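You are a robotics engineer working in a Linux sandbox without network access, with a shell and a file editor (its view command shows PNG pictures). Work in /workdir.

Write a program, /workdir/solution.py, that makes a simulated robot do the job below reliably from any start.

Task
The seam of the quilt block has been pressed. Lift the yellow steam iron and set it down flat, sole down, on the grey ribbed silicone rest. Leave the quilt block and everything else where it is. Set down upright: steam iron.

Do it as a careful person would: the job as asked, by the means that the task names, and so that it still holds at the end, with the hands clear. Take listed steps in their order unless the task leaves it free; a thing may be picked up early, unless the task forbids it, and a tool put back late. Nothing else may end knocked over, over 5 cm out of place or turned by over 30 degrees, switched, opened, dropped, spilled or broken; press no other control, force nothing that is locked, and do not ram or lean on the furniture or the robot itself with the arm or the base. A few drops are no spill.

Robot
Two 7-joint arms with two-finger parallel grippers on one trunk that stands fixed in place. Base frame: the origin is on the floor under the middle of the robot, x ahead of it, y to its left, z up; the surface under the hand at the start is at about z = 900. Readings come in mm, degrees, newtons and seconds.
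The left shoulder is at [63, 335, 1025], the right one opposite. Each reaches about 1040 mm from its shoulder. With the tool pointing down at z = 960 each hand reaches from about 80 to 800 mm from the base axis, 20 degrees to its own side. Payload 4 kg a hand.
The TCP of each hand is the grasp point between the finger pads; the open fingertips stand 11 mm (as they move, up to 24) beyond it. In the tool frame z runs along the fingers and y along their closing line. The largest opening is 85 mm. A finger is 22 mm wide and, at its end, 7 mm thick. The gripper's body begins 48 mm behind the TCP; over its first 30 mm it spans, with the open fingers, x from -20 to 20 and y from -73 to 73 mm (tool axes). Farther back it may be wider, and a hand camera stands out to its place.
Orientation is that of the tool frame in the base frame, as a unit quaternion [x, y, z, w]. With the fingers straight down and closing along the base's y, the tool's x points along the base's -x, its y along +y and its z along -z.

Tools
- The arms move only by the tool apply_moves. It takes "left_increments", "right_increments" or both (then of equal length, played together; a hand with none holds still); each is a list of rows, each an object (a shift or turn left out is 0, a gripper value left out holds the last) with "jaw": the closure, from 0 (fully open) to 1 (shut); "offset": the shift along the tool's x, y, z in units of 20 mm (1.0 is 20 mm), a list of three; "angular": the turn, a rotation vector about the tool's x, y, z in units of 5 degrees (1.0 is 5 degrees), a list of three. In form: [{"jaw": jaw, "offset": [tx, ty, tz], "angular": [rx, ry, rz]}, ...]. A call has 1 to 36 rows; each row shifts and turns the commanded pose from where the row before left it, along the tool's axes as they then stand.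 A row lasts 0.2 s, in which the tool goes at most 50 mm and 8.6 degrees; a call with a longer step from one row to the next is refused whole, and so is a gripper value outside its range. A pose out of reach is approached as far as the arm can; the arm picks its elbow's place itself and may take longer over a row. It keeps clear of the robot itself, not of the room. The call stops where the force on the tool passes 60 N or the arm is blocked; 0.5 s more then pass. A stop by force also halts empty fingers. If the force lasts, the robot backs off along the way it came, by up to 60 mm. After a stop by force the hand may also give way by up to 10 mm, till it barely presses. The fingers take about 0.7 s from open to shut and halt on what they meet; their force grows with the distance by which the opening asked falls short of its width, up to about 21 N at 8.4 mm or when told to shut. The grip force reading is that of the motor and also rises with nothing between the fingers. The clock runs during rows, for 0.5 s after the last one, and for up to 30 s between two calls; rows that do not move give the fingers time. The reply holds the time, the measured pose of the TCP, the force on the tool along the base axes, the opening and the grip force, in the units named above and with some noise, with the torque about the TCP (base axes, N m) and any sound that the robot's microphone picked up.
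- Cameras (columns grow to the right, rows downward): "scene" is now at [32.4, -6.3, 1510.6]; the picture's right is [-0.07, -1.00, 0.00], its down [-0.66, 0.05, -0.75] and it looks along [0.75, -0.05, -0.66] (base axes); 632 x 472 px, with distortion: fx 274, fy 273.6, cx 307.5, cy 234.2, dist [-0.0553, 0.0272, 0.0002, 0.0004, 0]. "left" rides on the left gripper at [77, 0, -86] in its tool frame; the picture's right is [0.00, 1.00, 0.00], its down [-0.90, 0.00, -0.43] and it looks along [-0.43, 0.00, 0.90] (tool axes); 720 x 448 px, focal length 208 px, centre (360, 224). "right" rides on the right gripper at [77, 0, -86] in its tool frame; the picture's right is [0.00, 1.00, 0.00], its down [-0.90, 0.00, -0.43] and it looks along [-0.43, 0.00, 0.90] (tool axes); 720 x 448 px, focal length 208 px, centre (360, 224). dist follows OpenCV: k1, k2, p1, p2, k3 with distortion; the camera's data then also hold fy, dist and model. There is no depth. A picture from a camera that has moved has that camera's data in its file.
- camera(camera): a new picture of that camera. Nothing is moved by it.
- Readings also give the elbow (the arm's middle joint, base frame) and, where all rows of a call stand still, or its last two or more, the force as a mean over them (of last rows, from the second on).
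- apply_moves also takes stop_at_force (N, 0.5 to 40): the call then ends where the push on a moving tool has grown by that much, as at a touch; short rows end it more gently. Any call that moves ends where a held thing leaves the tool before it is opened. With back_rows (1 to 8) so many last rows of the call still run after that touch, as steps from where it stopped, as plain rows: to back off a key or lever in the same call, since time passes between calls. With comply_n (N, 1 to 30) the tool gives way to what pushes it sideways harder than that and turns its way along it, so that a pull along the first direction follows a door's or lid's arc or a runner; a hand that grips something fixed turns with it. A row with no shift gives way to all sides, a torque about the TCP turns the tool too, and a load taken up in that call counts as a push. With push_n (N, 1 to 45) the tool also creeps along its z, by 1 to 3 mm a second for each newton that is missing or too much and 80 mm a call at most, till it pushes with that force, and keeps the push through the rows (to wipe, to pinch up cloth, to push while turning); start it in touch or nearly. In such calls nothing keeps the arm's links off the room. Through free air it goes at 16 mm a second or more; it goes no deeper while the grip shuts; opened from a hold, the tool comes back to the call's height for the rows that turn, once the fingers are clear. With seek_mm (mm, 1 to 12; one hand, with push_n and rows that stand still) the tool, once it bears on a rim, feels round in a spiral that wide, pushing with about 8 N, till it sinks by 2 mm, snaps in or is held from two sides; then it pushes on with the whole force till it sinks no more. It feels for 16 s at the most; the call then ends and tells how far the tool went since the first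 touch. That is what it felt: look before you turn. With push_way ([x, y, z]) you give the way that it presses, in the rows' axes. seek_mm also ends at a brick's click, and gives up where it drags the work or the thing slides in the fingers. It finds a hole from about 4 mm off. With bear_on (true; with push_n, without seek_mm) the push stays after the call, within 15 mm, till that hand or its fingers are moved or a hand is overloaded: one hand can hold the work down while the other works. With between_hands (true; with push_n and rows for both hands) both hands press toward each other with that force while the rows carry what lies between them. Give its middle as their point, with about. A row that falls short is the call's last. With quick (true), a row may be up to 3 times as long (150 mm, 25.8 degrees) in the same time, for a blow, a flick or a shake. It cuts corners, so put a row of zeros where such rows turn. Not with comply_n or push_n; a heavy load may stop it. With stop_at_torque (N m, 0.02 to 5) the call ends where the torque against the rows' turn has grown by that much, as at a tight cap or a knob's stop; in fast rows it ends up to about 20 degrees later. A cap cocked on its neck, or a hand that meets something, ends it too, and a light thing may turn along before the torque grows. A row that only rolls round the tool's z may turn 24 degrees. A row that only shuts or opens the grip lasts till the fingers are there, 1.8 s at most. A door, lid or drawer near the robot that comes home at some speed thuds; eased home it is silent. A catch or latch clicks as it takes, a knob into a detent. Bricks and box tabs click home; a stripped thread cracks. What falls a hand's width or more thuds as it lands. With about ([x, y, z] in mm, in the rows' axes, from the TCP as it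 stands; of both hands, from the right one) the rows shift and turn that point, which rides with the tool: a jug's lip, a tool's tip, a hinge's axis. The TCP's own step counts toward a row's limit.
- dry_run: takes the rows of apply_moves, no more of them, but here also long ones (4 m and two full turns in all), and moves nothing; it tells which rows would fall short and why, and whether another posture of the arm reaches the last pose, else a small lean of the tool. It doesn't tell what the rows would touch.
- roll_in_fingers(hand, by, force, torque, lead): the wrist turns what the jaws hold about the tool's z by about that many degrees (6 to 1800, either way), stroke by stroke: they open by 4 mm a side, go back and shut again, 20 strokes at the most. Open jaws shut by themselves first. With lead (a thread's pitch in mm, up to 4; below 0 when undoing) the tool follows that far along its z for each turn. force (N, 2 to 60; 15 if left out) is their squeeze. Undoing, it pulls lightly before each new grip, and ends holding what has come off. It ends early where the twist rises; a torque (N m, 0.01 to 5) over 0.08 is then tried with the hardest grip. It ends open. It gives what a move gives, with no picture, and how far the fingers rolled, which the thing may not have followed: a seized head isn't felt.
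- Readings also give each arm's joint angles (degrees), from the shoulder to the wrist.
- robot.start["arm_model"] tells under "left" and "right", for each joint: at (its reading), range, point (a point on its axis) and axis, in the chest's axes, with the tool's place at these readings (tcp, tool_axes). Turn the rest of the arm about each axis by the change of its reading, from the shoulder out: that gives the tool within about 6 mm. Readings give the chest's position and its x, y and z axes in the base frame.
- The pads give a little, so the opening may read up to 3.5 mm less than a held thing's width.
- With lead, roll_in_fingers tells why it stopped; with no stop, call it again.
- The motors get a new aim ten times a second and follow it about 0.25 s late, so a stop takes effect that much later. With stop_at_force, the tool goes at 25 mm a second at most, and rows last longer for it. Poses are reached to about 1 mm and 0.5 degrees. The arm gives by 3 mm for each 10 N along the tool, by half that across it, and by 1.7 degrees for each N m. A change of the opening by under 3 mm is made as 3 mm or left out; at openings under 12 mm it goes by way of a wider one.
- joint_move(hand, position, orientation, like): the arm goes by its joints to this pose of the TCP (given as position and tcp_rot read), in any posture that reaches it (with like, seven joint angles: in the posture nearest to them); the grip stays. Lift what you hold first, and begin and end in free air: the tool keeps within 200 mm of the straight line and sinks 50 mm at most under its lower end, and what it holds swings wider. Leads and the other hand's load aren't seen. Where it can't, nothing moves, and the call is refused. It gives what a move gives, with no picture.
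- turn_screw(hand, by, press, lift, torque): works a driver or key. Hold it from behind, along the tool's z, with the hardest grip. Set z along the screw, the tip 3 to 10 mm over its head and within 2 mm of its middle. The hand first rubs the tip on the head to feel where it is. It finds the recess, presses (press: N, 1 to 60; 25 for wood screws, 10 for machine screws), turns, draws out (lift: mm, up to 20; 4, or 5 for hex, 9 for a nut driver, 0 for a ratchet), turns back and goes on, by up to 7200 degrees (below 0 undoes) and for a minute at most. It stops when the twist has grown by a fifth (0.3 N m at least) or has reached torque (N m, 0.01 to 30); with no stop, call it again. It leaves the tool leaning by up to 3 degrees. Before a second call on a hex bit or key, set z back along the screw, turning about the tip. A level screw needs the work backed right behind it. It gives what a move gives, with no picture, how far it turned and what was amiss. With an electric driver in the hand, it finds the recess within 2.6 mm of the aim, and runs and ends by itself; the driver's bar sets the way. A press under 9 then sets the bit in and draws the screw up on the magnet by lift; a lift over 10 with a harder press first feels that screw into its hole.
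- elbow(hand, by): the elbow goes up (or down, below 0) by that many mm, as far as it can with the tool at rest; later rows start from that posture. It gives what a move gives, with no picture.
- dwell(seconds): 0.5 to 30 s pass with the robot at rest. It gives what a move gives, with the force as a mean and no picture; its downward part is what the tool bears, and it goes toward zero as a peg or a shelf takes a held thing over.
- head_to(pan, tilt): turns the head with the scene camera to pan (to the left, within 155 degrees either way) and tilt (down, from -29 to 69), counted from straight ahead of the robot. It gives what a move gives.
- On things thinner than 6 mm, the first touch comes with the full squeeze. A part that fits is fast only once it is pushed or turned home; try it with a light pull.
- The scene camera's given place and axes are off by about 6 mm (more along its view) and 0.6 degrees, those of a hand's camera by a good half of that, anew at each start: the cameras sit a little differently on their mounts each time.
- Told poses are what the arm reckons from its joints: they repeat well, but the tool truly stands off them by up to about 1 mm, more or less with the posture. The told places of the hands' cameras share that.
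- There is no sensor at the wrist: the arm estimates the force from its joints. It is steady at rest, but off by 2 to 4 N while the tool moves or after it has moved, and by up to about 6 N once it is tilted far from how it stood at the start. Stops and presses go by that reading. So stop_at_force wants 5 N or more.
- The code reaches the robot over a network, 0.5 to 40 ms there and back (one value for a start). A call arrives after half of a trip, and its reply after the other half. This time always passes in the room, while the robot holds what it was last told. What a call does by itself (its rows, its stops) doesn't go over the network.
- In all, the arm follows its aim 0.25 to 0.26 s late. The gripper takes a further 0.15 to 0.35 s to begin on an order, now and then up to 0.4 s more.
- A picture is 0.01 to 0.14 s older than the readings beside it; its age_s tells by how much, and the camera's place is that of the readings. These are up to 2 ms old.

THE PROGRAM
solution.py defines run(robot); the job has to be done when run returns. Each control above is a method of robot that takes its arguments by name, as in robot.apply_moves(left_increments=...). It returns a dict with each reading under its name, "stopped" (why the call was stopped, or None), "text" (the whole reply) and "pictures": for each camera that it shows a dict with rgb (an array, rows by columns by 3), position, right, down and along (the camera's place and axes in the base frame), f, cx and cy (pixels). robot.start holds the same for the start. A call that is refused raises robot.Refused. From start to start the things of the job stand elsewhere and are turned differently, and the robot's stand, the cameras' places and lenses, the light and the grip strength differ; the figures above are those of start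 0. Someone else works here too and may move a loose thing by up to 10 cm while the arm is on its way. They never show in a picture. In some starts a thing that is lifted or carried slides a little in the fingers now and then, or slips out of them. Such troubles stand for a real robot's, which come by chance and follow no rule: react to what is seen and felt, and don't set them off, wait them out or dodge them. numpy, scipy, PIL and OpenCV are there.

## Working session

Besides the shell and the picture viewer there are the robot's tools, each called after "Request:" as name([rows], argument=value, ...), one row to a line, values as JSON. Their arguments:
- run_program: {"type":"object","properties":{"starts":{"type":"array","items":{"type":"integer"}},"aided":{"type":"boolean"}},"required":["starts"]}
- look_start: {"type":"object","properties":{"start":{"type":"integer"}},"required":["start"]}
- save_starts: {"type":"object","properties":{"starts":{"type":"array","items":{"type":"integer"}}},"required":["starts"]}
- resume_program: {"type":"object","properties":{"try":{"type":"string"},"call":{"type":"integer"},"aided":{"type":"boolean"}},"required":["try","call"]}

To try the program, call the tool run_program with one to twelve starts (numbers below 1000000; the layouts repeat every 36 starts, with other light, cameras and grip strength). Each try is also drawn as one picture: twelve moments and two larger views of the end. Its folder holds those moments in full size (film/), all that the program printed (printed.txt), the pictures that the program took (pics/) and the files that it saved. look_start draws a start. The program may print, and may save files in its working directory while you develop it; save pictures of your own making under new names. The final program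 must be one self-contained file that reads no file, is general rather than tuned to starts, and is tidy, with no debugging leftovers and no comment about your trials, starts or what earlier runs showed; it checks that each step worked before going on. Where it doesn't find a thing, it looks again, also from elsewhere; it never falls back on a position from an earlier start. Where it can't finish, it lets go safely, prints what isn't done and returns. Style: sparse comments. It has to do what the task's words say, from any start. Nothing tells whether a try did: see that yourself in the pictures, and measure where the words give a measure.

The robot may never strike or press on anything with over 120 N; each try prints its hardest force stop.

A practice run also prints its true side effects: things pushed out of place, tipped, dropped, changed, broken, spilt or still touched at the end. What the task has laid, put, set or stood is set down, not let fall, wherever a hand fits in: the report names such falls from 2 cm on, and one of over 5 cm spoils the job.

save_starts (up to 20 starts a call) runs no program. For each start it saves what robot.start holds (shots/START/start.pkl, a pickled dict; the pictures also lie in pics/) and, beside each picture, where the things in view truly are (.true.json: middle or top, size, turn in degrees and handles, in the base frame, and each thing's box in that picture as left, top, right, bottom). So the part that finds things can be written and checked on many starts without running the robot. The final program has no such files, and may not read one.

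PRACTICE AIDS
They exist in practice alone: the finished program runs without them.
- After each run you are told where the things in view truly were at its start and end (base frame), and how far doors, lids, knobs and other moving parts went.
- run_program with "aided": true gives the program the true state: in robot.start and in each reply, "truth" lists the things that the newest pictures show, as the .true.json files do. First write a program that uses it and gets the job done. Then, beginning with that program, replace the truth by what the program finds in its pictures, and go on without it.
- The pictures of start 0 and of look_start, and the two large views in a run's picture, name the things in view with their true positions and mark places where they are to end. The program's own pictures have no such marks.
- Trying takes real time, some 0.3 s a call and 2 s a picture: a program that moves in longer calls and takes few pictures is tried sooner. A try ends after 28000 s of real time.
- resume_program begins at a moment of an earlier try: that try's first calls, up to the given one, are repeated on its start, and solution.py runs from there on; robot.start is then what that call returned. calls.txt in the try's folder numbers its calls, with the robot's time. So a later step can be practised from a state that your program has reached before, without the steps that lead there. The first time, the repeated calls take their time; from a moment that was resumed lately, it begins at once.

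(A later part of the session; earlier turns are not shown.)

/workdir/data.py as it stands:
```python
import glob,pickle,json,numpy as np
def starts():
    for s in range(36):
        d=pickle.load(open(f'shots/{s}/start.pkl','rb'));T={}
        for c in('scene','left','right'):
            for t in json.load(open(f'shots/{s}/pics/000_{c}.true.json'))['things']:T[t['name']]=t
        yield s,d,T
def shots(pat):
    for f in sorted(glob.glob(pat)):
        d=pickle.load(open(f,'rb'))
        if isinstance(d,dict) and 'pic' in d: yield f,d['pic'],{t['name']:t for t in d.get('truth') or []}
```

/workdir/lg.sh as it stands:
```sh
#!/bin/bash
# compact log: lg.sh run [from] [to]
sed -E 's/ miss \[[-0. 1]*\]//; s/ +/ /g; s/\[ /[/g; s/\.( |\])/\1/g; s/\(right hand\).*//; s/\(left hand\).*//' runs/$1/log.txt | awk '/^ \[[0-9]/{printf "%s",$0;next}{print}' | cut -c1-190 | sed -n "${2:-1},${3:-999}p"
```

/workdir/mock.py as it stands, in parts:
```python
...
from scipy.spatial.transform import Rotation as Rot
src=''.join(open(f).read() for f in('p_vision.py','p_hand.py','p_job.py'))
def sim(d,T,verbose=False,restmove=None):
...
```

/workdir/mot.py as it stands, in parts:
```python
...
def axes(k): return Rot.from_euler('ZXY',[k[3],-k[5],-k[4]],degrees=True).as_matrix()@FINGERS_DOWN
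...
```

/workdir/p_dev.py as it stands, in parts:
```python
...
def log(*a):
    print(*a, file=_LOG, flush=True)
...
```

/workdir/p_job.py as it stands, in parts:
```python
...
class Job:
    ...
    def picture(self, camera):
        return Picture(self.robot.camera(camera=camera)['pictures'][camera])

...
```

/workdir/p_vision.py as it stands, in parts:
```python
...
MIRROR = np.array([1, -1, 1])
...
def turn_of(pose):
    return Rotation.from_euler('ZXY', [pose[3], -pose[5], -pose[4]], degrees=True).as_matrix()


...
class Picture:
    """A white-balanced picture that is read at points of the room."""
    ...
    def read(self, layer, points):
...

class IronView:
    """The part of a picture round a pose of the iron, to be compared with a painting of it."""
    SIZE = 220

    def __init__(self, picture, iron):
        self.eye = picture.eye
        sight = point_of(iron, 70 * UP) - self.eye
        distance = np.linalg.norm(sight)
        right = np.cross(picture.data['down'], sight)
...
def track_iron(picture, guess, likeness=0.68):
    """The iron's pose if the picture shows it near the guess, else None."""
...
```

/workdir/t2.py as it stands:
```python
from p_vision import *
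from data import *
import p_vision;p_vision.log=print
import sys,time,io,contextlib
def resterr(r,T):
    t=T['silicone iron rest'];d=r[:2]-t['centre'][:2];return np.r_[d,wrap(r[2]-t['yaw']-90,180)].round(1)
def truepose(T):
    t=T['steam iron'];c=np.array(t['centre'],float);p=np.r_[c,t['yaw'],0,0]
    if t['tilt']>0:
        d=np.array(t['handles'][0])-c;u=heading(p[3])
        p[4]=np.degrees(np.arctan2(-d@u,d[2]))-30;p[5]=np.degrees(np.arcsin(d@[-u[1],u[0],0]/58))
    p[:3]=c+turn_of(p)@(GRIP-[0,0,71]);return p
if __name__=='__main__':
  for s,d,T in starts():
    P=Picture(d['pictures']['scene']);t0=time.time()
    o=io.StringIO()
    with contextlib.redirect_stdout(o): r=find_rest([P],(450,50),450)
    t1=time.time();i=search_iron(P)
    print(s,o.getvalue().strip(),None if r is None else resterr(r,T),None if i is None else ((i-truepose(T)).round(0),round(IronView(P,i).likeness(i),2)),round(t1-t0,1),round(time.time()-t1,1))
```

View /workdir/pics/a.png

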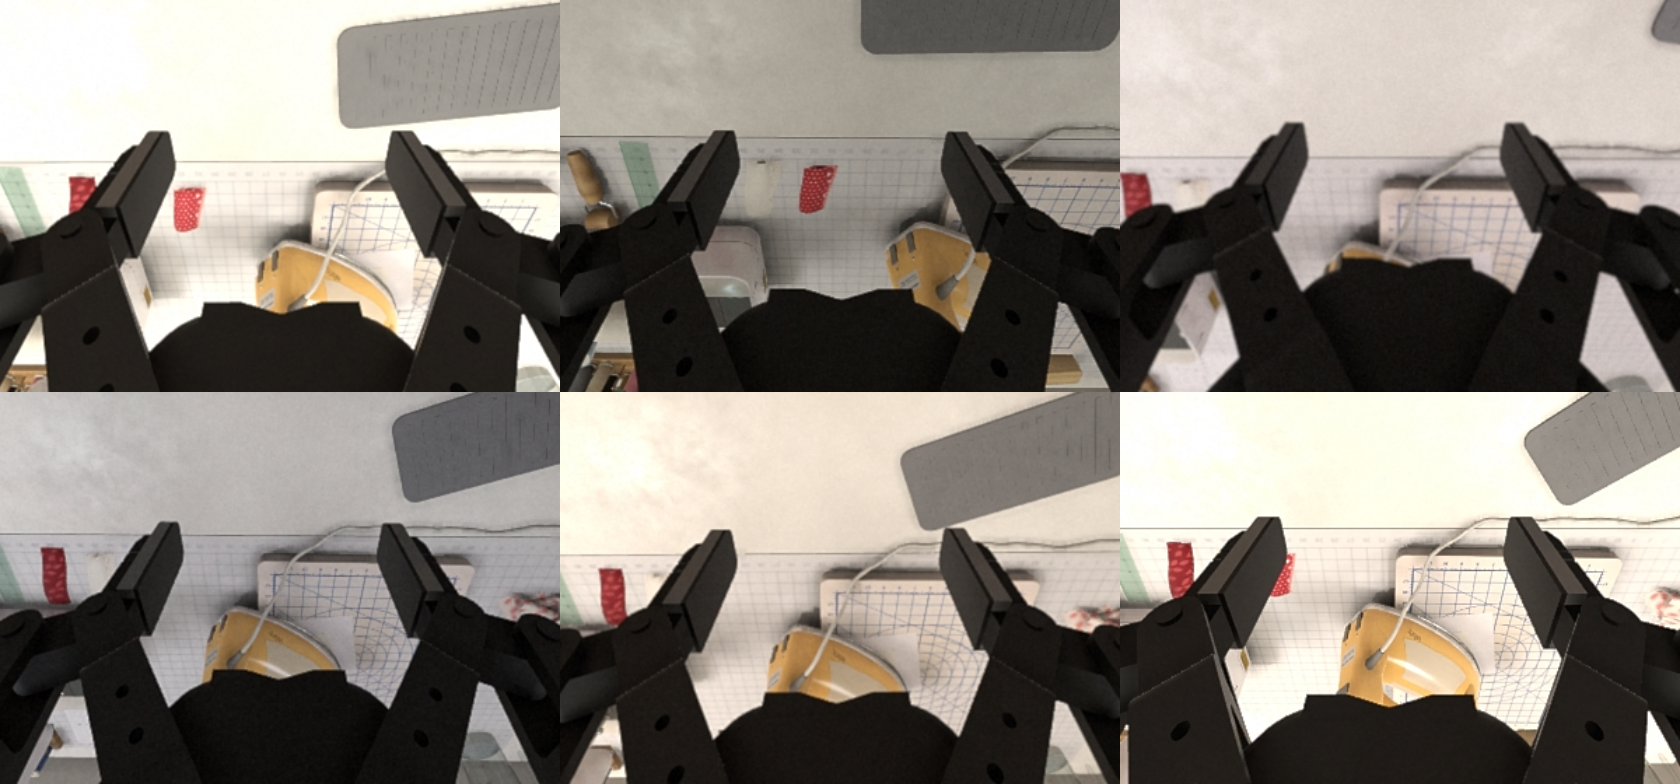

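```bash
cd /workdir && ./lg.sh 017_start5 | grep -E 'move' | sed -n 4,24p; echo; ./lg.sh 017_start13 | grep -E 'held|over|check|down|views|move right' | sed -n 3,40p
```

```text
 move left 23.8 [472 95 1150 -89 45 -15] F [2.8, 0.9, -1.6] w 85.2 [485 66 19] 
 move right 28.0 [793 -200 1134 52 29 7] F [-3.7, 0.5, -1.6] w 85.2 [718 83 36] 
 move right 29.4 [805 -177 1105 52 29 6] F [-1.8, -0.7, -0.2] w 85.2 [717 80 37] 
 move right 32.5 [827 -158 1052 52 29 6] F [-2.2, -0.8, 0.9] w 85.2 [717 75 39] 
 move right 38.6 [727 -158 1068 52 29 5] miss [-1 0 -5 0 -0 -0] F [-1.7, -0.1, -14.8] w 33.9 [638 61 32] 
 move right 46.4 [557 -297 1076 -70 12 6] miss [-0 1 4 0 -0 -0] F [-2.4, 1.2, -14.4] w 33.3 [619 90 26] 
 move right 47.9 [574 -306 1078 -84 2 5] miss [-18 12 6 14 10 -1] F [-1.9, 0.6, -0.1] w 0.0 [649 96 28] stopped in row 6 
 move right 51.6 [567 -304 1157 -84 2 5] F [-0.5, 1.0, -1.2] w 85.2 [690 111 27] 
 move right 58.2 [481 -464 1150 91 45 15] F [-2.9, -2.4, -0.7] w 85.2 [607 107 24] 
 move right 70.1 [548 -299 1119 -75 11 -1] F [-0.6, 0.8, -0.4] w 85.2 [617 89 24] 
 move right 71.6 [548 -294 1084 -76 6 -1] F [-3.5, 1.4, -0.2] w 85.2 [599 84 24] 
 move right 74.6 [549 -301 1025 -76 6 -1] F [-0.9, 0.1, 0.7] w 85.2 [567 75 25] 
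 move right 78.1 [549 -301 1047 -76 6 -1] F [-2.4, 0.1, -15.2] w 33.6 [579 78 25] 
 move left 80.2 [464 111 1150 -89 45 -15] F [3.7, -1.1, -2.6] w 85.2 [478 68 18] 
 move right 87.5 [380 -144 1064 -89 -23 0] F [-1.7, -1.3, -15.5] w 33.6 [460 70 16] 
 move right 89.9 [386 -153 1053 -88 -22 0] F [-2.5, 0.5, -15.1] w 33.6 [458 69 16] 
 move right 92.0 [385 -145 1039 -89 -22 -0] miss [-1 -1 21 0 0 -0] F [-3.8, -1.4, -13.3] w 33.6 [448 66 16] stopped in row 8 
 move right 93.5 [386 -143 1040 -89 -22 0] miss [0 1 21 -0 -0 0] F [-4.0, -2.0, -12.7] w 33.6 [449 66 16] stopped in row 3 
 move right 94.9 [385 -143 1040 -88 -22 -0] miss [-0 1 21 0 0 -0] F [-2.2, -1.1, -10.5] w 33.6 [448 65 16] stopped in row 3 
 move right 96.3 [386 -144 1040 -88 -22 -0] miss [-0 0 22 0 -0 -0] F [-2.3, -0.7, -10.7] w 33.6 [448 65 16] stopped in row 3 
 move right 97.7 [386 -145 1040 -88 -22 -0] miss [0 -1 34 0 0 0] F [-3.0, 0.4, -11.0] w 33.6 [449 66 16] stopped in row 3 

 move right 22.1 [804 -124 1100 52 30 8] F [-0.9, -0.6, 1.2] w 85.3 [713 75 38] 
 move right 25.1 [829 -105 1048 52 30 8] F [-1.9, 0.0, 0.2] w 85.3 [716 71 39] 
 move right 31.2 [720 -105 1066 51 30 8] miss [1 1 -5 -0 -0 -0] F [-1.2, 0.0, -15.3] w 33.7 [630 55 33] 
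 move right 39.1 [559 -246 1071 -69 9 8] miss [0 -1 3 0 1 0] F [-0.9, -0.6, -14.9] w 33.3 [643 96 27] 
 move right 41.6 [594 -266 1070 -97 -12 8] miss [-0 -1 2 1 -0 -0] F [-0.9, 0.4, -14.4] w 33.3 [662 97 29] 
 [5 right] held [594 -266 1072 -100 -9 1] [1 -0 -2] ironerr [-5.8 -0.7 -7.9 0.2 2.4 2.1] tilt 12
over [395 247 1030 -71 -27 8] short 6.0 hover [7 -21 45 0 0 0] miss [-192 492 5 26 -15 0]
 move right 51.1 [525 176 1075 -98 -26 8] miss [3 -0 -1 -0 0 -0] F [-0.3, 0.0, -16.1] w 33.3 [688 80 34] 
 move right 54.4 [405 226 1075 -72 -27 8] miss [3 1 -1 -0 0 -0] F [-0.2, 0.1, -14.1] w 33.3 [692 89 34] 
 [8 right] held [405 226 1079 -74 -9 1] [0 -1 -4] ironerr [-7.8 -1 -7.1 -0.1 2.3 0.9] tilt 11
over [400 243 1028 -72 -27 8] short 10.0 hover [7 -20 44 0 0 0] miss [2 -3 -3 0 -0 0]
 move right 56.6 [407 224 1062 -72 -27 8] F [-0.8, 0.2, -12.9] w 33.3 [684 86 34] 
 move right 60.3 [398 244 1026 -71 -28 8] miss [-2 1 13 0 -1 0] F [-2.3, -0.5, -8.4] w 33.3 [675 81 34] stopped in row 15 
 [11 right] held [401 243 1037 -73 -1 -1] [-2 -2 -11] ironerr [-7.7 -0.4 -1.3 -0.7 0.4 -0.4] tilt 2
down 5.7 -1.4 [-2 1 -2 0 -1 0]
 move right 62.2 [399 244 1025 -71 -28 8] miss [-1 1 12 0 -1 -0] F [-2.2, 1.0, -9.0] w 33.3 [675 80 34] stopped in row 4 
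 [12 right] held [401 242 1036 -73 -1 -1] [-2 -2 -11] ironerr [-8.4 0 -0.9 -0.7 0.9 -0.5] tilt 2
down 5.1 -1.3 [-1 1 -3 0 -1 -0]
 move right 63.9 [399 244 1025 -71 -27 8] miss [-2 1 12 0 -0 -0] F [-3.4, 1.6, -7.2] w 33.3 [674 80 34] stopped in row 4 
 [13 right] held [401 242 1036 -73 -1 -1] [-2 -2 -11] ironerr [-8.3 -0.2 -1.2 -0.2 1.1 -0.2] tilt 2
down 6.9 -1.2 [-2 1 -3 0 -0 -0]
 move right 65.5 [399 243 1025 -72 -27 8] miss [-1 0 12 0 0 -0] F [-1.2, 1.8, -6.3] w 33.3 [676 81 34] stopped in row 4 
 [14 right] held [402 242 1036 -73 -2 -1] [-2 -2 -11] ironerr [-8.6 -0.4 -0.3 0 0 -0.4] tilt 2
down 7.8 -1.5 [-1 0 -3 0 0 -0]
 move right 70.9 [420 213 1093 -72 -26 8] F [-2.0, 0.6, -0.7] w 85.3 [702 93 34] 
 move right 78.7 [561 -13 1150 109 45 15] F [-1.6, 0.6, 1.3] w 85.3 [622 82 28] 
 move right 79.4 [581 -12 1150 109 45 15] F [-1.8, 1.5, -0.8] w 85.3 [640 84 30] 
 [16 scene] [17 left] [18 right] views [' ironerr [-4.5 8.2 -3.4 0.3 0.2 1.8] tilt 4', ' ironerr [-8.8 -4.3 5.1 0.6 1.3 2 ] tilt 4', ' ironerr [-2.9 3.6 -1.3 0.1 0.4 0.8] tilt 4']
check 6.6 -6.1 [-1.3 -0.3 -3.1]
 [21 left] held [389 240 1060 -72 -4 -2] [1 0 -0] ironerr [-6.4 0 4.6 -0.2 -0.1 0.8] tilt 6
over [398 248 1032 -71 25 0] short 1.0 hover [3 -9 31 0 0 0] miss [11 -0 3 1 1 4]
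 [24 left] held [401 240 1062 -72 -1 1] [1 -0 1] ironerr [-6 -0.3 3.9 0.4 0.6 0.5] tilt 2
over [399 248 1033 -71 25 0] short 1.0 hover [1 -3 24 0 0 0] miss [-1 6 -5 0 -0 0]
 [27 left] held [400 246 1043 -71 -1 1] [1 -0 0] ironerr [-6.7 0.1 4.3 -0.4 0.2 1.3] tilt 1
down 2.2 -0.7 [1 -3 10 0 0 -0]
 [28 left] held [400 247 1043 -71 -1 -0] [1 0 -1] ironerr [-7 -0.1 5.8 -0.3 0.3 0.3] tilt 1
down 2.3 -0.5 [2 -3 9 0 0 -1]
 [29 left] held [400 247 1043 -71 -0 -0] [1 0 -1] ironerr [-7 -0.2 5.6 -0.3 0.5 0.3] tilt 1
```

```bash
cd /workdir && cat > crop.py <<'E'
import sys,pickle,glob
from PIL import Image,ImageDraw
# crop.py run cols n1 n2 ...
run,cols=sys.argv[1],int(sys.argv[2]);ims=[]
for n in sys.argv[3:]:
    r=run
    if ':' in n: r,n=n.split(':')
    f=glob.glob(f'runs/{r}/{int(n):02d}_*.pkl')[0];i=Image.fromarray(pickle.load(open(f,'rb'))['pic']['rgb'])
    i=i.crop((90,120,450,390)).resize((400,300),Image.LANCZOS) if i.width==632 else i.crop((130,0,530,300))
    ImageDraw.Draw(i).text((3,3),f[5:-4],fill=(255,0,0));ims.append(i)
W=Image.new('RGB',(400*cols,300*((len(ims)+cols-1)//cols)))
for j,i in enumerate(ims): W.paste(i,((j%cols)*400,(j//cols)*300))
W.save('pics/a.png')
E
ls runs/017_start13/*.pkl | tail -22 | xargs -n1 basename | tr '\n' ' '; python crop.py 017_start13 4 6 7 10 17 18 23 26 34; ./lg.sh 017_start13 | tail -8
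```

```text
13_right.pkl 14_right.pkl 15_scene.pkl 16_scene.pkl 17_left.pkl 18_right.pkl 19_left.pkl 20_left.pkl 21_left.pkl 22_scene.pkl 23_right.pkl 24_left.pkl 25_scene.pkl 26_right.pkl 27_left.pkl 28_left.pkl 29_left.pkl 30_left.pkl 31_scene.pkl 32_scene.pkl 33_left.pkl 34_right.pkl  [31 scene]found iron [408 247 1033 -72 -0 -2] ironerr [-3.6 7.3 -2.3 -0.5 -1 1.1] tilt 3
 [32 scene] [33 left] [34 right] views [' ironerr [-3.6 6.8 -1.8 -0.5 -1 0.9] tilt 3', ' ironerr [-8.5 -4.3 5.3 -0.1 -0.2 1.4] tilt 3', ' ironerr [-1.8 3.2 -1.1 -0.7 -1 0.1] tilt 3']
 align [5.3 0.7 0.9 -0.1 -0.2 0.2]
 align [-7.4 1.6 7.5 0.3 0.5 0.6]
 align [2.2 -2.2 1.6 -0.2 -0.3 -0.7]
 fit [47 63 13 115] 283 [-0.8 -0.4 0.3 -1.9 -0.4 -2.3 -1 -0.4 -1.8]
 rest [409 220 -71] resterr [-0.5 6.2 -0.3]
check 4.3 1.4 [-0.1 0.2 -2 ]
```

View /workdir/pics/a.png

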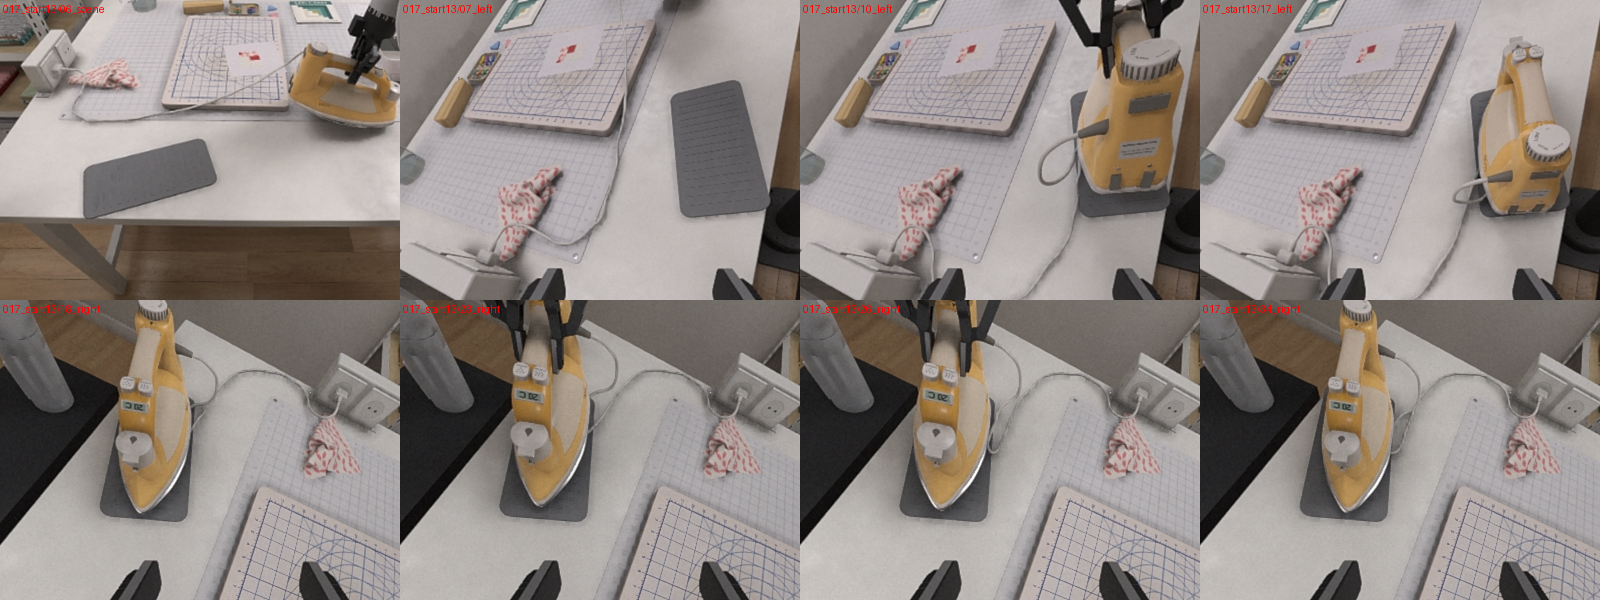

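```bash
cd /workdir && ls runs/017_start8/*.pkl runs/017_start31/*.pkl | xargs -n1 basename | tr '\n' ' '; python crop.py 017_start8 4 7 10 19 22 017_start31:8 017_start31:13 017_start31:16 017_start31:22 017_start5:5 017_start5:10 017_start5:13 017_start5:20; ./lg.sh 017_start8 | grep -E 'move|check|down' | sed -n 7,30p | cut -c1-60
```

```text
01_scene.pkl 02_scene.pkl 03_right.pkl 04_right.pkl 05_right.pkl 06_scene.pkl 07_left.pkl 08_scene.pkl 09_left.pkl 10_left.pkl 11_left.pkl 12_scene.pkl 13_right.pkl 14_left.pkl 15_scene.pkl 16_right.pkl 17_left.pkl 18_left.pkl 19_left.pkl 20_left.pkl 21_scene.pkl 22_scene.pkl 23_left.pkl 24_right.pkl 01_scene.pkl 02_scene.pkl 03_right.pkl 04_right.pkl 05_right.pkl 06_scene.pkl 07_left.pkl 08_right.pkl 09_scene.pkl 10_left.pkl 11_right.pkl 12_scene.pkl 13_left.pkl 14_right.pkl 15_right.pkl 16_scene.pkl 17_left.pkl 18_left.pkl 19_left.pkl 20_scene.pkl 21_right.pkl 22_left.pkl 23_scene.pkl 24_right.pkl 25_left.pkl 26_left.pkl 27_left.pkl 28_left.pkl 29_scene.pkl 30_scene.pkl 31_left.pkl 32_right.pkl  move right 34.2 [744 -106 1062 52 30 23] miss [-0 0 -3 -0 -
 move right 42.1 [527 -270 1066 -75 6 22] miss [1 -0 3 0 1 0
 move right 44.4 [559 -265 1065 -98 -12 23] miss [1 -0 2 0 -
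 move left 47.6 [421 470 1150 -98 45 -15] F [3.9, -0.4, 0.4]
 move right 55.4 [481 182 1061 -98 -26 22] miss [1 -1 -4 -0 
 move right 59.4 [403 251 1064 -98 -27 22] F [-0.3, 1.6, -16
 move right 61.6 [401 236 1068 -98 -27 22] F [0.0, 2.1, -16.
 move right 64.0 [401 240 1054 -98 -27 22] F [-1.2, 1.4, -16
 move right 67.8 [405 256 1016 -98 -28 22] miss [1 -1 9 0 -1
down 5.8 0.4 [1 -1 -6 0 -1 0]
 move right 69.3 [406 257 1014 -97 -27 22] miss [2 -0 7 0 -0
down 11.7 -0.5 [2 -0 -8 0 -0 -0]
 move right 74.8 [424 219 1070 -98 -27 22] miss [-3 2 -8 0 0
 move right 82.9 [465 43 1151 82 45 15] F [-0.5, 2.1, -1.8] 
 move right 88.5 [460 -2 1149 82 45 15] F [-0.5, 1.8, -1.8] 
 move left 91.0 [424 251 1128 -99 4 1] F [-0.4, 0.0, 2.8] w 
 move left 92.5 [417 250 1094 -99 3 0] F [1.4, -1.0, 1.4] w 
 move left 95.4 [415 247 1034 -100 2 0] F [1.4, -0.3, 1.6] w
 move left 98.9 [415 248 1056 -100 3 1] F [0.3, -0.4, -14.8]
 move left 106.3 [422 357 1057 -98 -9 -0] F [0.2, 0.2, -14.1
 move left 109.0 [421 345 1059 -98 -9 -0] F [-0.4, -1.5, -12
 move left 111.8 [422 360 1033 -99 -10 0] miss [-1 0 17 -0 -
down 1.8 -0.5 [-1 0 2 -0 -0 0]
 move left 113.4 [424 359 1033 -99 -9 0] miss [1 -0 17 -0 0 
```

View /workdir/pics/a.png

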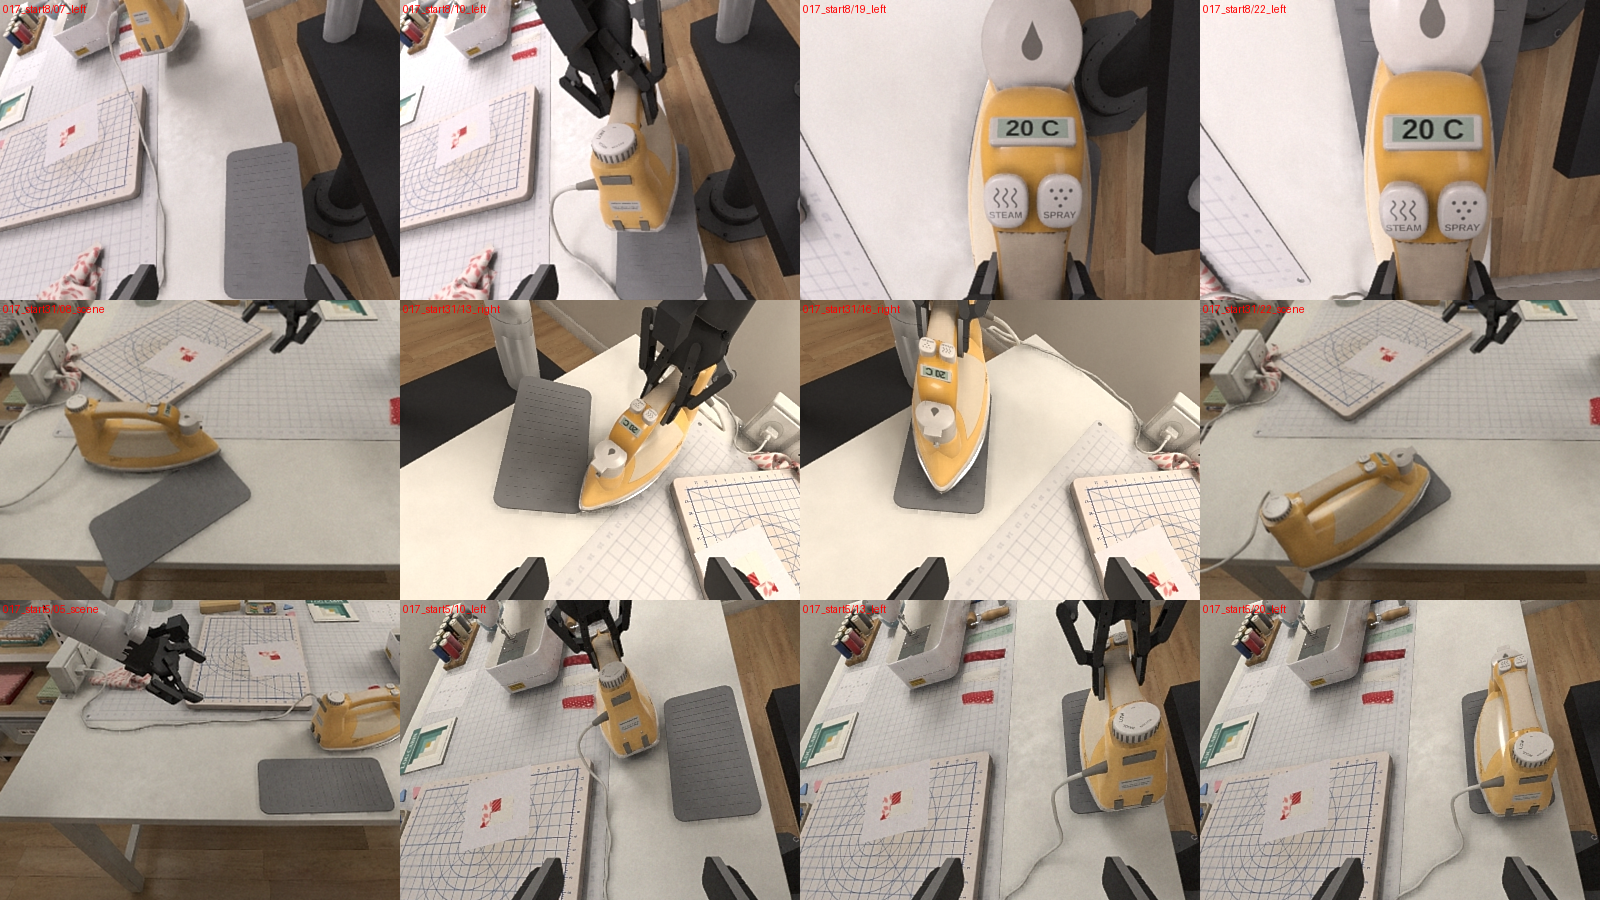

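```bash
cd /workdir && python - <<'E'
s=open('p_vision.py').read()
s=s.replace('''class IronView:''','''def mount_error(picture, tcp, axes, opening):
    """How far a hand's camera sits off its told place (tool axes), judged by its open finger pads."""
    inner = opening / 2
    outline = ([(11, inner + y, 11) for y in np.linspace(1.5, 5, 8)] + [(x, inner, 11) for x in range(-9, 10, 2)]
               + [(-11, inner, z) for z in range(-20, 9, 2)])
    points = tcp + np.array([outline, outline * MIRROR]) @ axes.T
    dark = np.clip((0.55 - picture.light) / 0.15, 0, 1)
    error = np.zeros(3)
    for blur in (6, 3, 1.2):
        blurred = cv2.GaussianBlur(dark, (0, 0), blur)

        def off_edge(error):
            return picture.read(blurred, points - axes @ error).ravel() - 0.5

        def slopes(error):
            return np.transpose([off_edge(error + d) - off_edge(error - d) for d in np.eye(3) / 2])

        fit = least_squares(off_edge, error, slopes, loss='soft_l1', f_scale=0.1)
        error = fit.x
    log('   mount', error.round(1), np.median(np.abs(fit.fun)).round(2)) #DEBUG
    return error if np.median(np.abs(fit.fun)) < 0.2 and np.linalg.norm(error) < 20 else np.zeros(3)


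class IronView:''')
open('p_vision.py','w').write(s)
E
cat > t9.py <<'E'
from t2 import *
p_vision.log=lambda *a:0
R=[];ims=[]
for s,d,T in starts():
  for c in('left','right'):
    P=Picture(d['pictures'][c]);A=Rotation.from_quat(d[c+'_tcp_rot']).as_matrix();tcp=np.array(d[c+'_position'])
    o=[];p_vision.log=lambda *a:o.append(a)
    e=mount_error(P,tcp,A,d[c+'_grip_width']);p_vision.log=lambda *a:0
    p0=truepose(T);seen=track_iron(P,p0,.8)
    t=T['silicone iron rest'];r0=np.r_[t['centre'][:2],(t['yaw']+90)%180-180]
    R.append(np.r_[s,c=='right',e,o[0][2],(A.T@(p0-seen)[:3] if seen is not None else [np.nan]*3)])
    if s%6==0:
        inner=42.6;pts=[(11,inner+7,11),(11,inner,11),(-11,inner,11),(-11,inner,-26)]
        im=cv2.resize(d['pictures'][c]['rgb'],None,fx=2,fy=2);D=P.data
        for m in(1,-1):
            q=tcp+(np.array(pts)*[1,m,1]-e)@A.T-P.eye;px=np.c_[q@D['right'],q@D['down']]/(q@D['along'])[:,None]*D['f']+[D['cx'],D['cy']]
            cv2.polylines(im,[(px*2*16-8).astype(np.int32)],False,(255,0,0),1,cv2.LINE_AA,4)
        ims.append(im[480:720,470:970])
R=np.array(R);np.set_printoptions(suppress=True,linewidth=200);print(R[:16].round(2));print('mean',np.nanmean(R,0).round(2),'sd',np.nanstd(R,0).round(2),'max res',R[:,5].max())
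k=~np.isnan(R[:,6]);print(k.sum(),'after',(R[k,6:]-R[k,2:5]).mean(0).round(1),(R[k,6:]-R[k,2:5]).std(0).round(1))
cv2.imwrite('pics/a.png',np.vstack([np.hstack(ims[i:i+3]) for i in range(0,12,3)])[...,::-1])
E
python t9.py
```

```text
[[ 0.    0.   -0.67 -2.65  3.72  0.19 -0.4  -5.73 -2.11]
 [ 0.    1.   -1.33  1.95  6.88  0.07  5.57 -0.06  1.61]
 [ 1.    0.    1.34  1.93  3.9   0.05   nan   nan   nan]
 [ 1.    1.   -1.37  1.26  3.57  0.09  4.45  3.3  -2.53]
 [ 2.    0.   -0.68  2.36  7.69  0.07 -5.4  -2.93 10.83]
 [ 2.    1.    0.83 -1.1   7.09  0.12  1.32 -3.49  3.7 ]
 [ 3.    0.    1.18 -1.02  8.86  0.14  6.4  -2.25  6.14]
 [ 3.    1.    0.    0.    0.    0.21 -0.37 -6.83 -4.95]
 [ 4.    0.   -0.76 -0.91  7.12  0.08  1.09 -2.39  1.97]
 [ 4.    1.    4.85 -2.04 -3.02  0.19   nan   nan   nan]
 [ 5.    0.    1.07 -2.45 -1.4   0.13  3.46 -7.83 -3.62]
 [ 5.    1.    0.    0.    0.    0.2  -0.97 -0.65 -1.35]
 [ 6.    0.   -0.45 -4.83  3.59  0.09   nan   nan   nan]
 [ 6.    1.   -0.62  0.26 10.    0.05 15.43  1.01 -1.79]
 [ 7.    0.   -1.06  0.07  7.08  0.06   nan   nan   nan]
 [ 7.    1.   -5.1  -0.97  6.42  0.08  0.84 -0.23 -2.16]]
mean [17.5   0.5  -0.02 -0.13  3.38  0.11  3.21 -0.73 -0.21] sd [10.39  0.5   2.45  2.29  4.18  0.06  4.88  4.37  4.9 ] max res 0.30000001192092896
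39 after [ 3.6 -1.2 -4.5] [4.7 2.9 3.4]
```

View /workdir/pics/a.png

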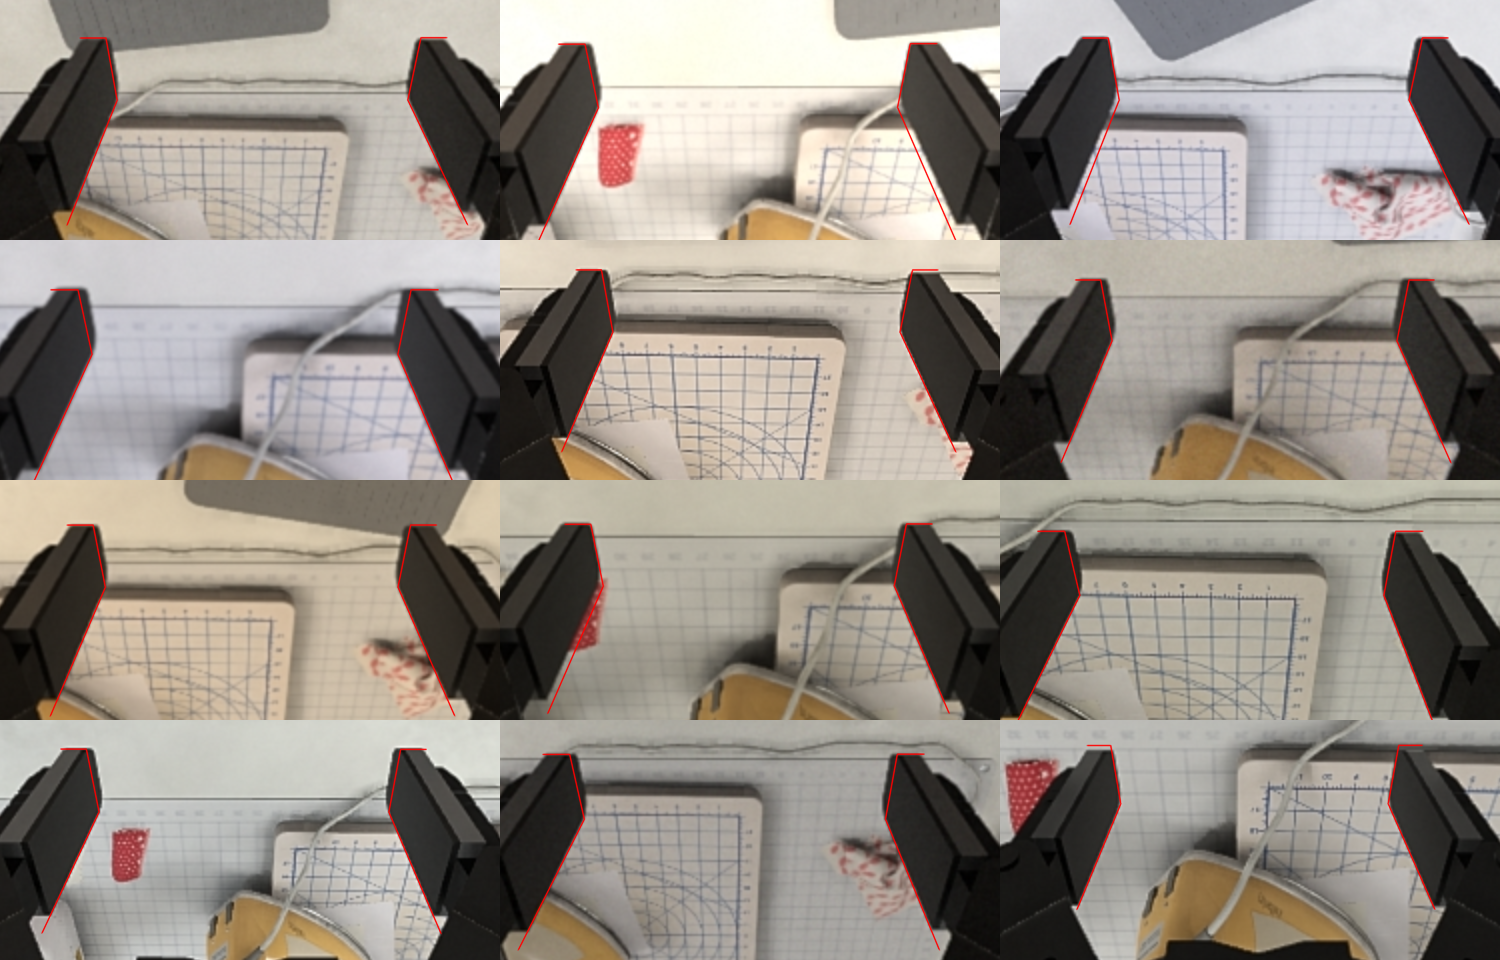

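```bash
cd /workdir && cat > t10.py <<'E'
from t2 import *
np.set_printoptions(suppress=True,linewidth=200)
Ps=[]
for s,d,T in starts():
  for c in('left','right'):
    P=Picture(d['pictures'][c]);A=Rotation.from_quat(d[c+'_tcp_rot']).as_matrix();tcp=np.array(d[c+'_position'])
    top=cv2.GaussianBlur(d['pictures'][c]['rgb'].max(2).astype(np.float32),(0,0),.6);top/=np.percentile(top,85)
    dark=np.clip((.58-top)/.2,0,1).astype(np.float32)
    Ps.append((P,A,tcp,{b:cv2.GaussianBlur(dark,(0,0),b) for b in(5,2.5,1.2)},s,c,T))
def outline(V):
    o=np.vstack([np.linspace(V[i],V[i+1],n+2)[1:-1] for i,n in enumerate((6,10,14))]);return np.array([o,o*MIRROR])
def fitone(p,V,e=None):
    P,A,tcp,B=p[:4];pts=tcp+outline(V)@A.T;bl=(5,2.5,1.2) if e is None else(1.2,);e=np.zeros(3) if e is None else e
    for b in bl:
        f=lambda e:P.read(B[b],pts-A@e).ravel()-.5
        r=least_squares(f,e,lambda e:np.transpose([f(e+d)-f(e-d) for d in np.eye(3)/2]),loss='soft_l1',f_scale=.1);e=r.x
    return e,r.fun
V=np.array([(11,48,11),(11,42.6,11),(-11,42.6,11),(-11,42.6,-20.)])
for it in range(8):
    E=np.array([fitone(p,V)[0] for p in Ps]);m=np.median(E,0) if it<3 else E.mean(0);E-=m
    def mk(q):W=V.copy();W[1:,1]+=q[:3];W[:2,2]+=q[3];W[2,2]+=q[4];return W
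    f=lambda q:np.concatenate([p[0].read(p[3][1.2],p[2]+(outline(mk(q))-e)@p[1].T).ravel()-.5 for p,e in zip(Ps,E)])
    r=least_squares(f,np.zeros(5),lambda q:np.transpose([2*(f(q+d)-f(q-d)) for d in np.eye(5)/4]),loss='soft_l1',f_scale=.1);V=mk(r.x)
    print(m.round(1),E.std(0).round(1),V.round(1).tolist(),np.median(abs(r.fun)).round(3))
F=[fitone(p,V) for p in Ps];print(np.sort([np.median(abs(f[1])) for f in F])[[36,60,68,71]].round(2))
np.save('mount.npy',np.array([f[0] for f in F]))
for p,f in zip(Ps,F):
    if p[4] in(0,5,8,13,31): 
        # error as iron-frame shift seen at pitch 29
        print(p[4],p[5],f[0].round(1),'-> ironerr at 29:',(-turn_of([0,0,0,0,29,0])@np.diag([1,-1,-1])@f[0]).round(1))
E
python t10.py
```

```text
[-0.1 -0.2  3. ] [2.4 2.4 4.5] [[11.0, 48.0, 8.0], [11.0, 40.8, 8.0], [-11.0, 42.8, 11.3], [-11.0, 42.6, -20.0]] 0.124
[-0.4 -0.4  1.5] [2.4 2.4 3.9] [[11.0, 48.0, 7.0], [11.0, 41.2, 7.0], [-11.0, 43.1, 11.2], [-11.0, 42.6, -20.0]] 0.17
[-0.2 -0.4  0.2] [2.4 2.4 3.9] [[11.0, 48.0, 6.9], [11.0, 41.3, 6.9], [-11.0, 43.0, 11.1], [-11.0, 42.6, -20.0]] 0.174
[-0.2 -0.2 -0.1] [2.4 2.4 3.9] [[11.0, 48.0, 7.2], [11.0, 41.2, 7.2], [-11.0, 43.0, 11.1], [-11.0, 42.8, -20.0]] 0.092
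[-0.  -0.2  0. ] [2.4 2.4 3.9] [[11.0, 48.0, 7.1], [11.0, 41.1, 7.1], [-11.0, 43.0, 11.1], [-11.0, 42.8, -20.0]] 0.094
[-0.  -0.2  0. ] [2.4 2.4 3.9] [[11.0, 48.0, 7.1], [11.0, 41.1, 7.1], [-11.0, 43.0, 11.1], [-11.0, 42.8, -20.0]] 0.093
[-0.  -0.2  0. ] [2.4 2.4 3.9] [[11.0, 48.0, 7.1], [11.0, 41.1, 7.1], [-11.0, 43.0, 11.1], [-11.0, 42.8, -20.0]] 0.094
[-0.  -0.2  0. ] [2.4 2.4 3.9] [[11.0, 48.0, 7.1], [11.0, 41.1, 7.1], [-11.0, 43.0, 11.1], [-11.0, 42.8, -20.0]] 0.094
[0.05 0.09 0.11 0.12]
0 left [-0.6 -2.7  0.7] -> ironerr at 29: [ 0.2 -2.7  0.9]
0 right [-2.5  1.2  4.6] -> ironerr at 29: [-0.1  1.2  5.2]
5 left [ 1.4 -2.3 -5.4] -> ironerr at 29: [ 1.4 -2.3 -5.4]
5 right [-0.2 -0.4  0.2] -> ironerr at 29: [ 0.  -0.4  0.3]
8 left [ 1.5 -1.6  2.2] -> ironerr at 29: [-2.4 -1.6  1.2]
8 right [ 1.5 -2.6 -5.9] -> ironerr at 29: [ 1.5 -2.6 -5.8]
13 left [ 1.9 -5.2  4. ] -> ironerr at 29: [-3.6 -5.2  2.6]
13 right [ 2.5  0.2 -3.9] -> ironerr at 29: [-0.2  0.2 -4.6]
31 left [ 4.7 -0.4 -5.4] -> ironerr at 29: [-1.5 -0.4 -7. ]
31 right [-6.5  0.8  6.4] -> ironerr at 29: [2.6 0.8 8.7]
```

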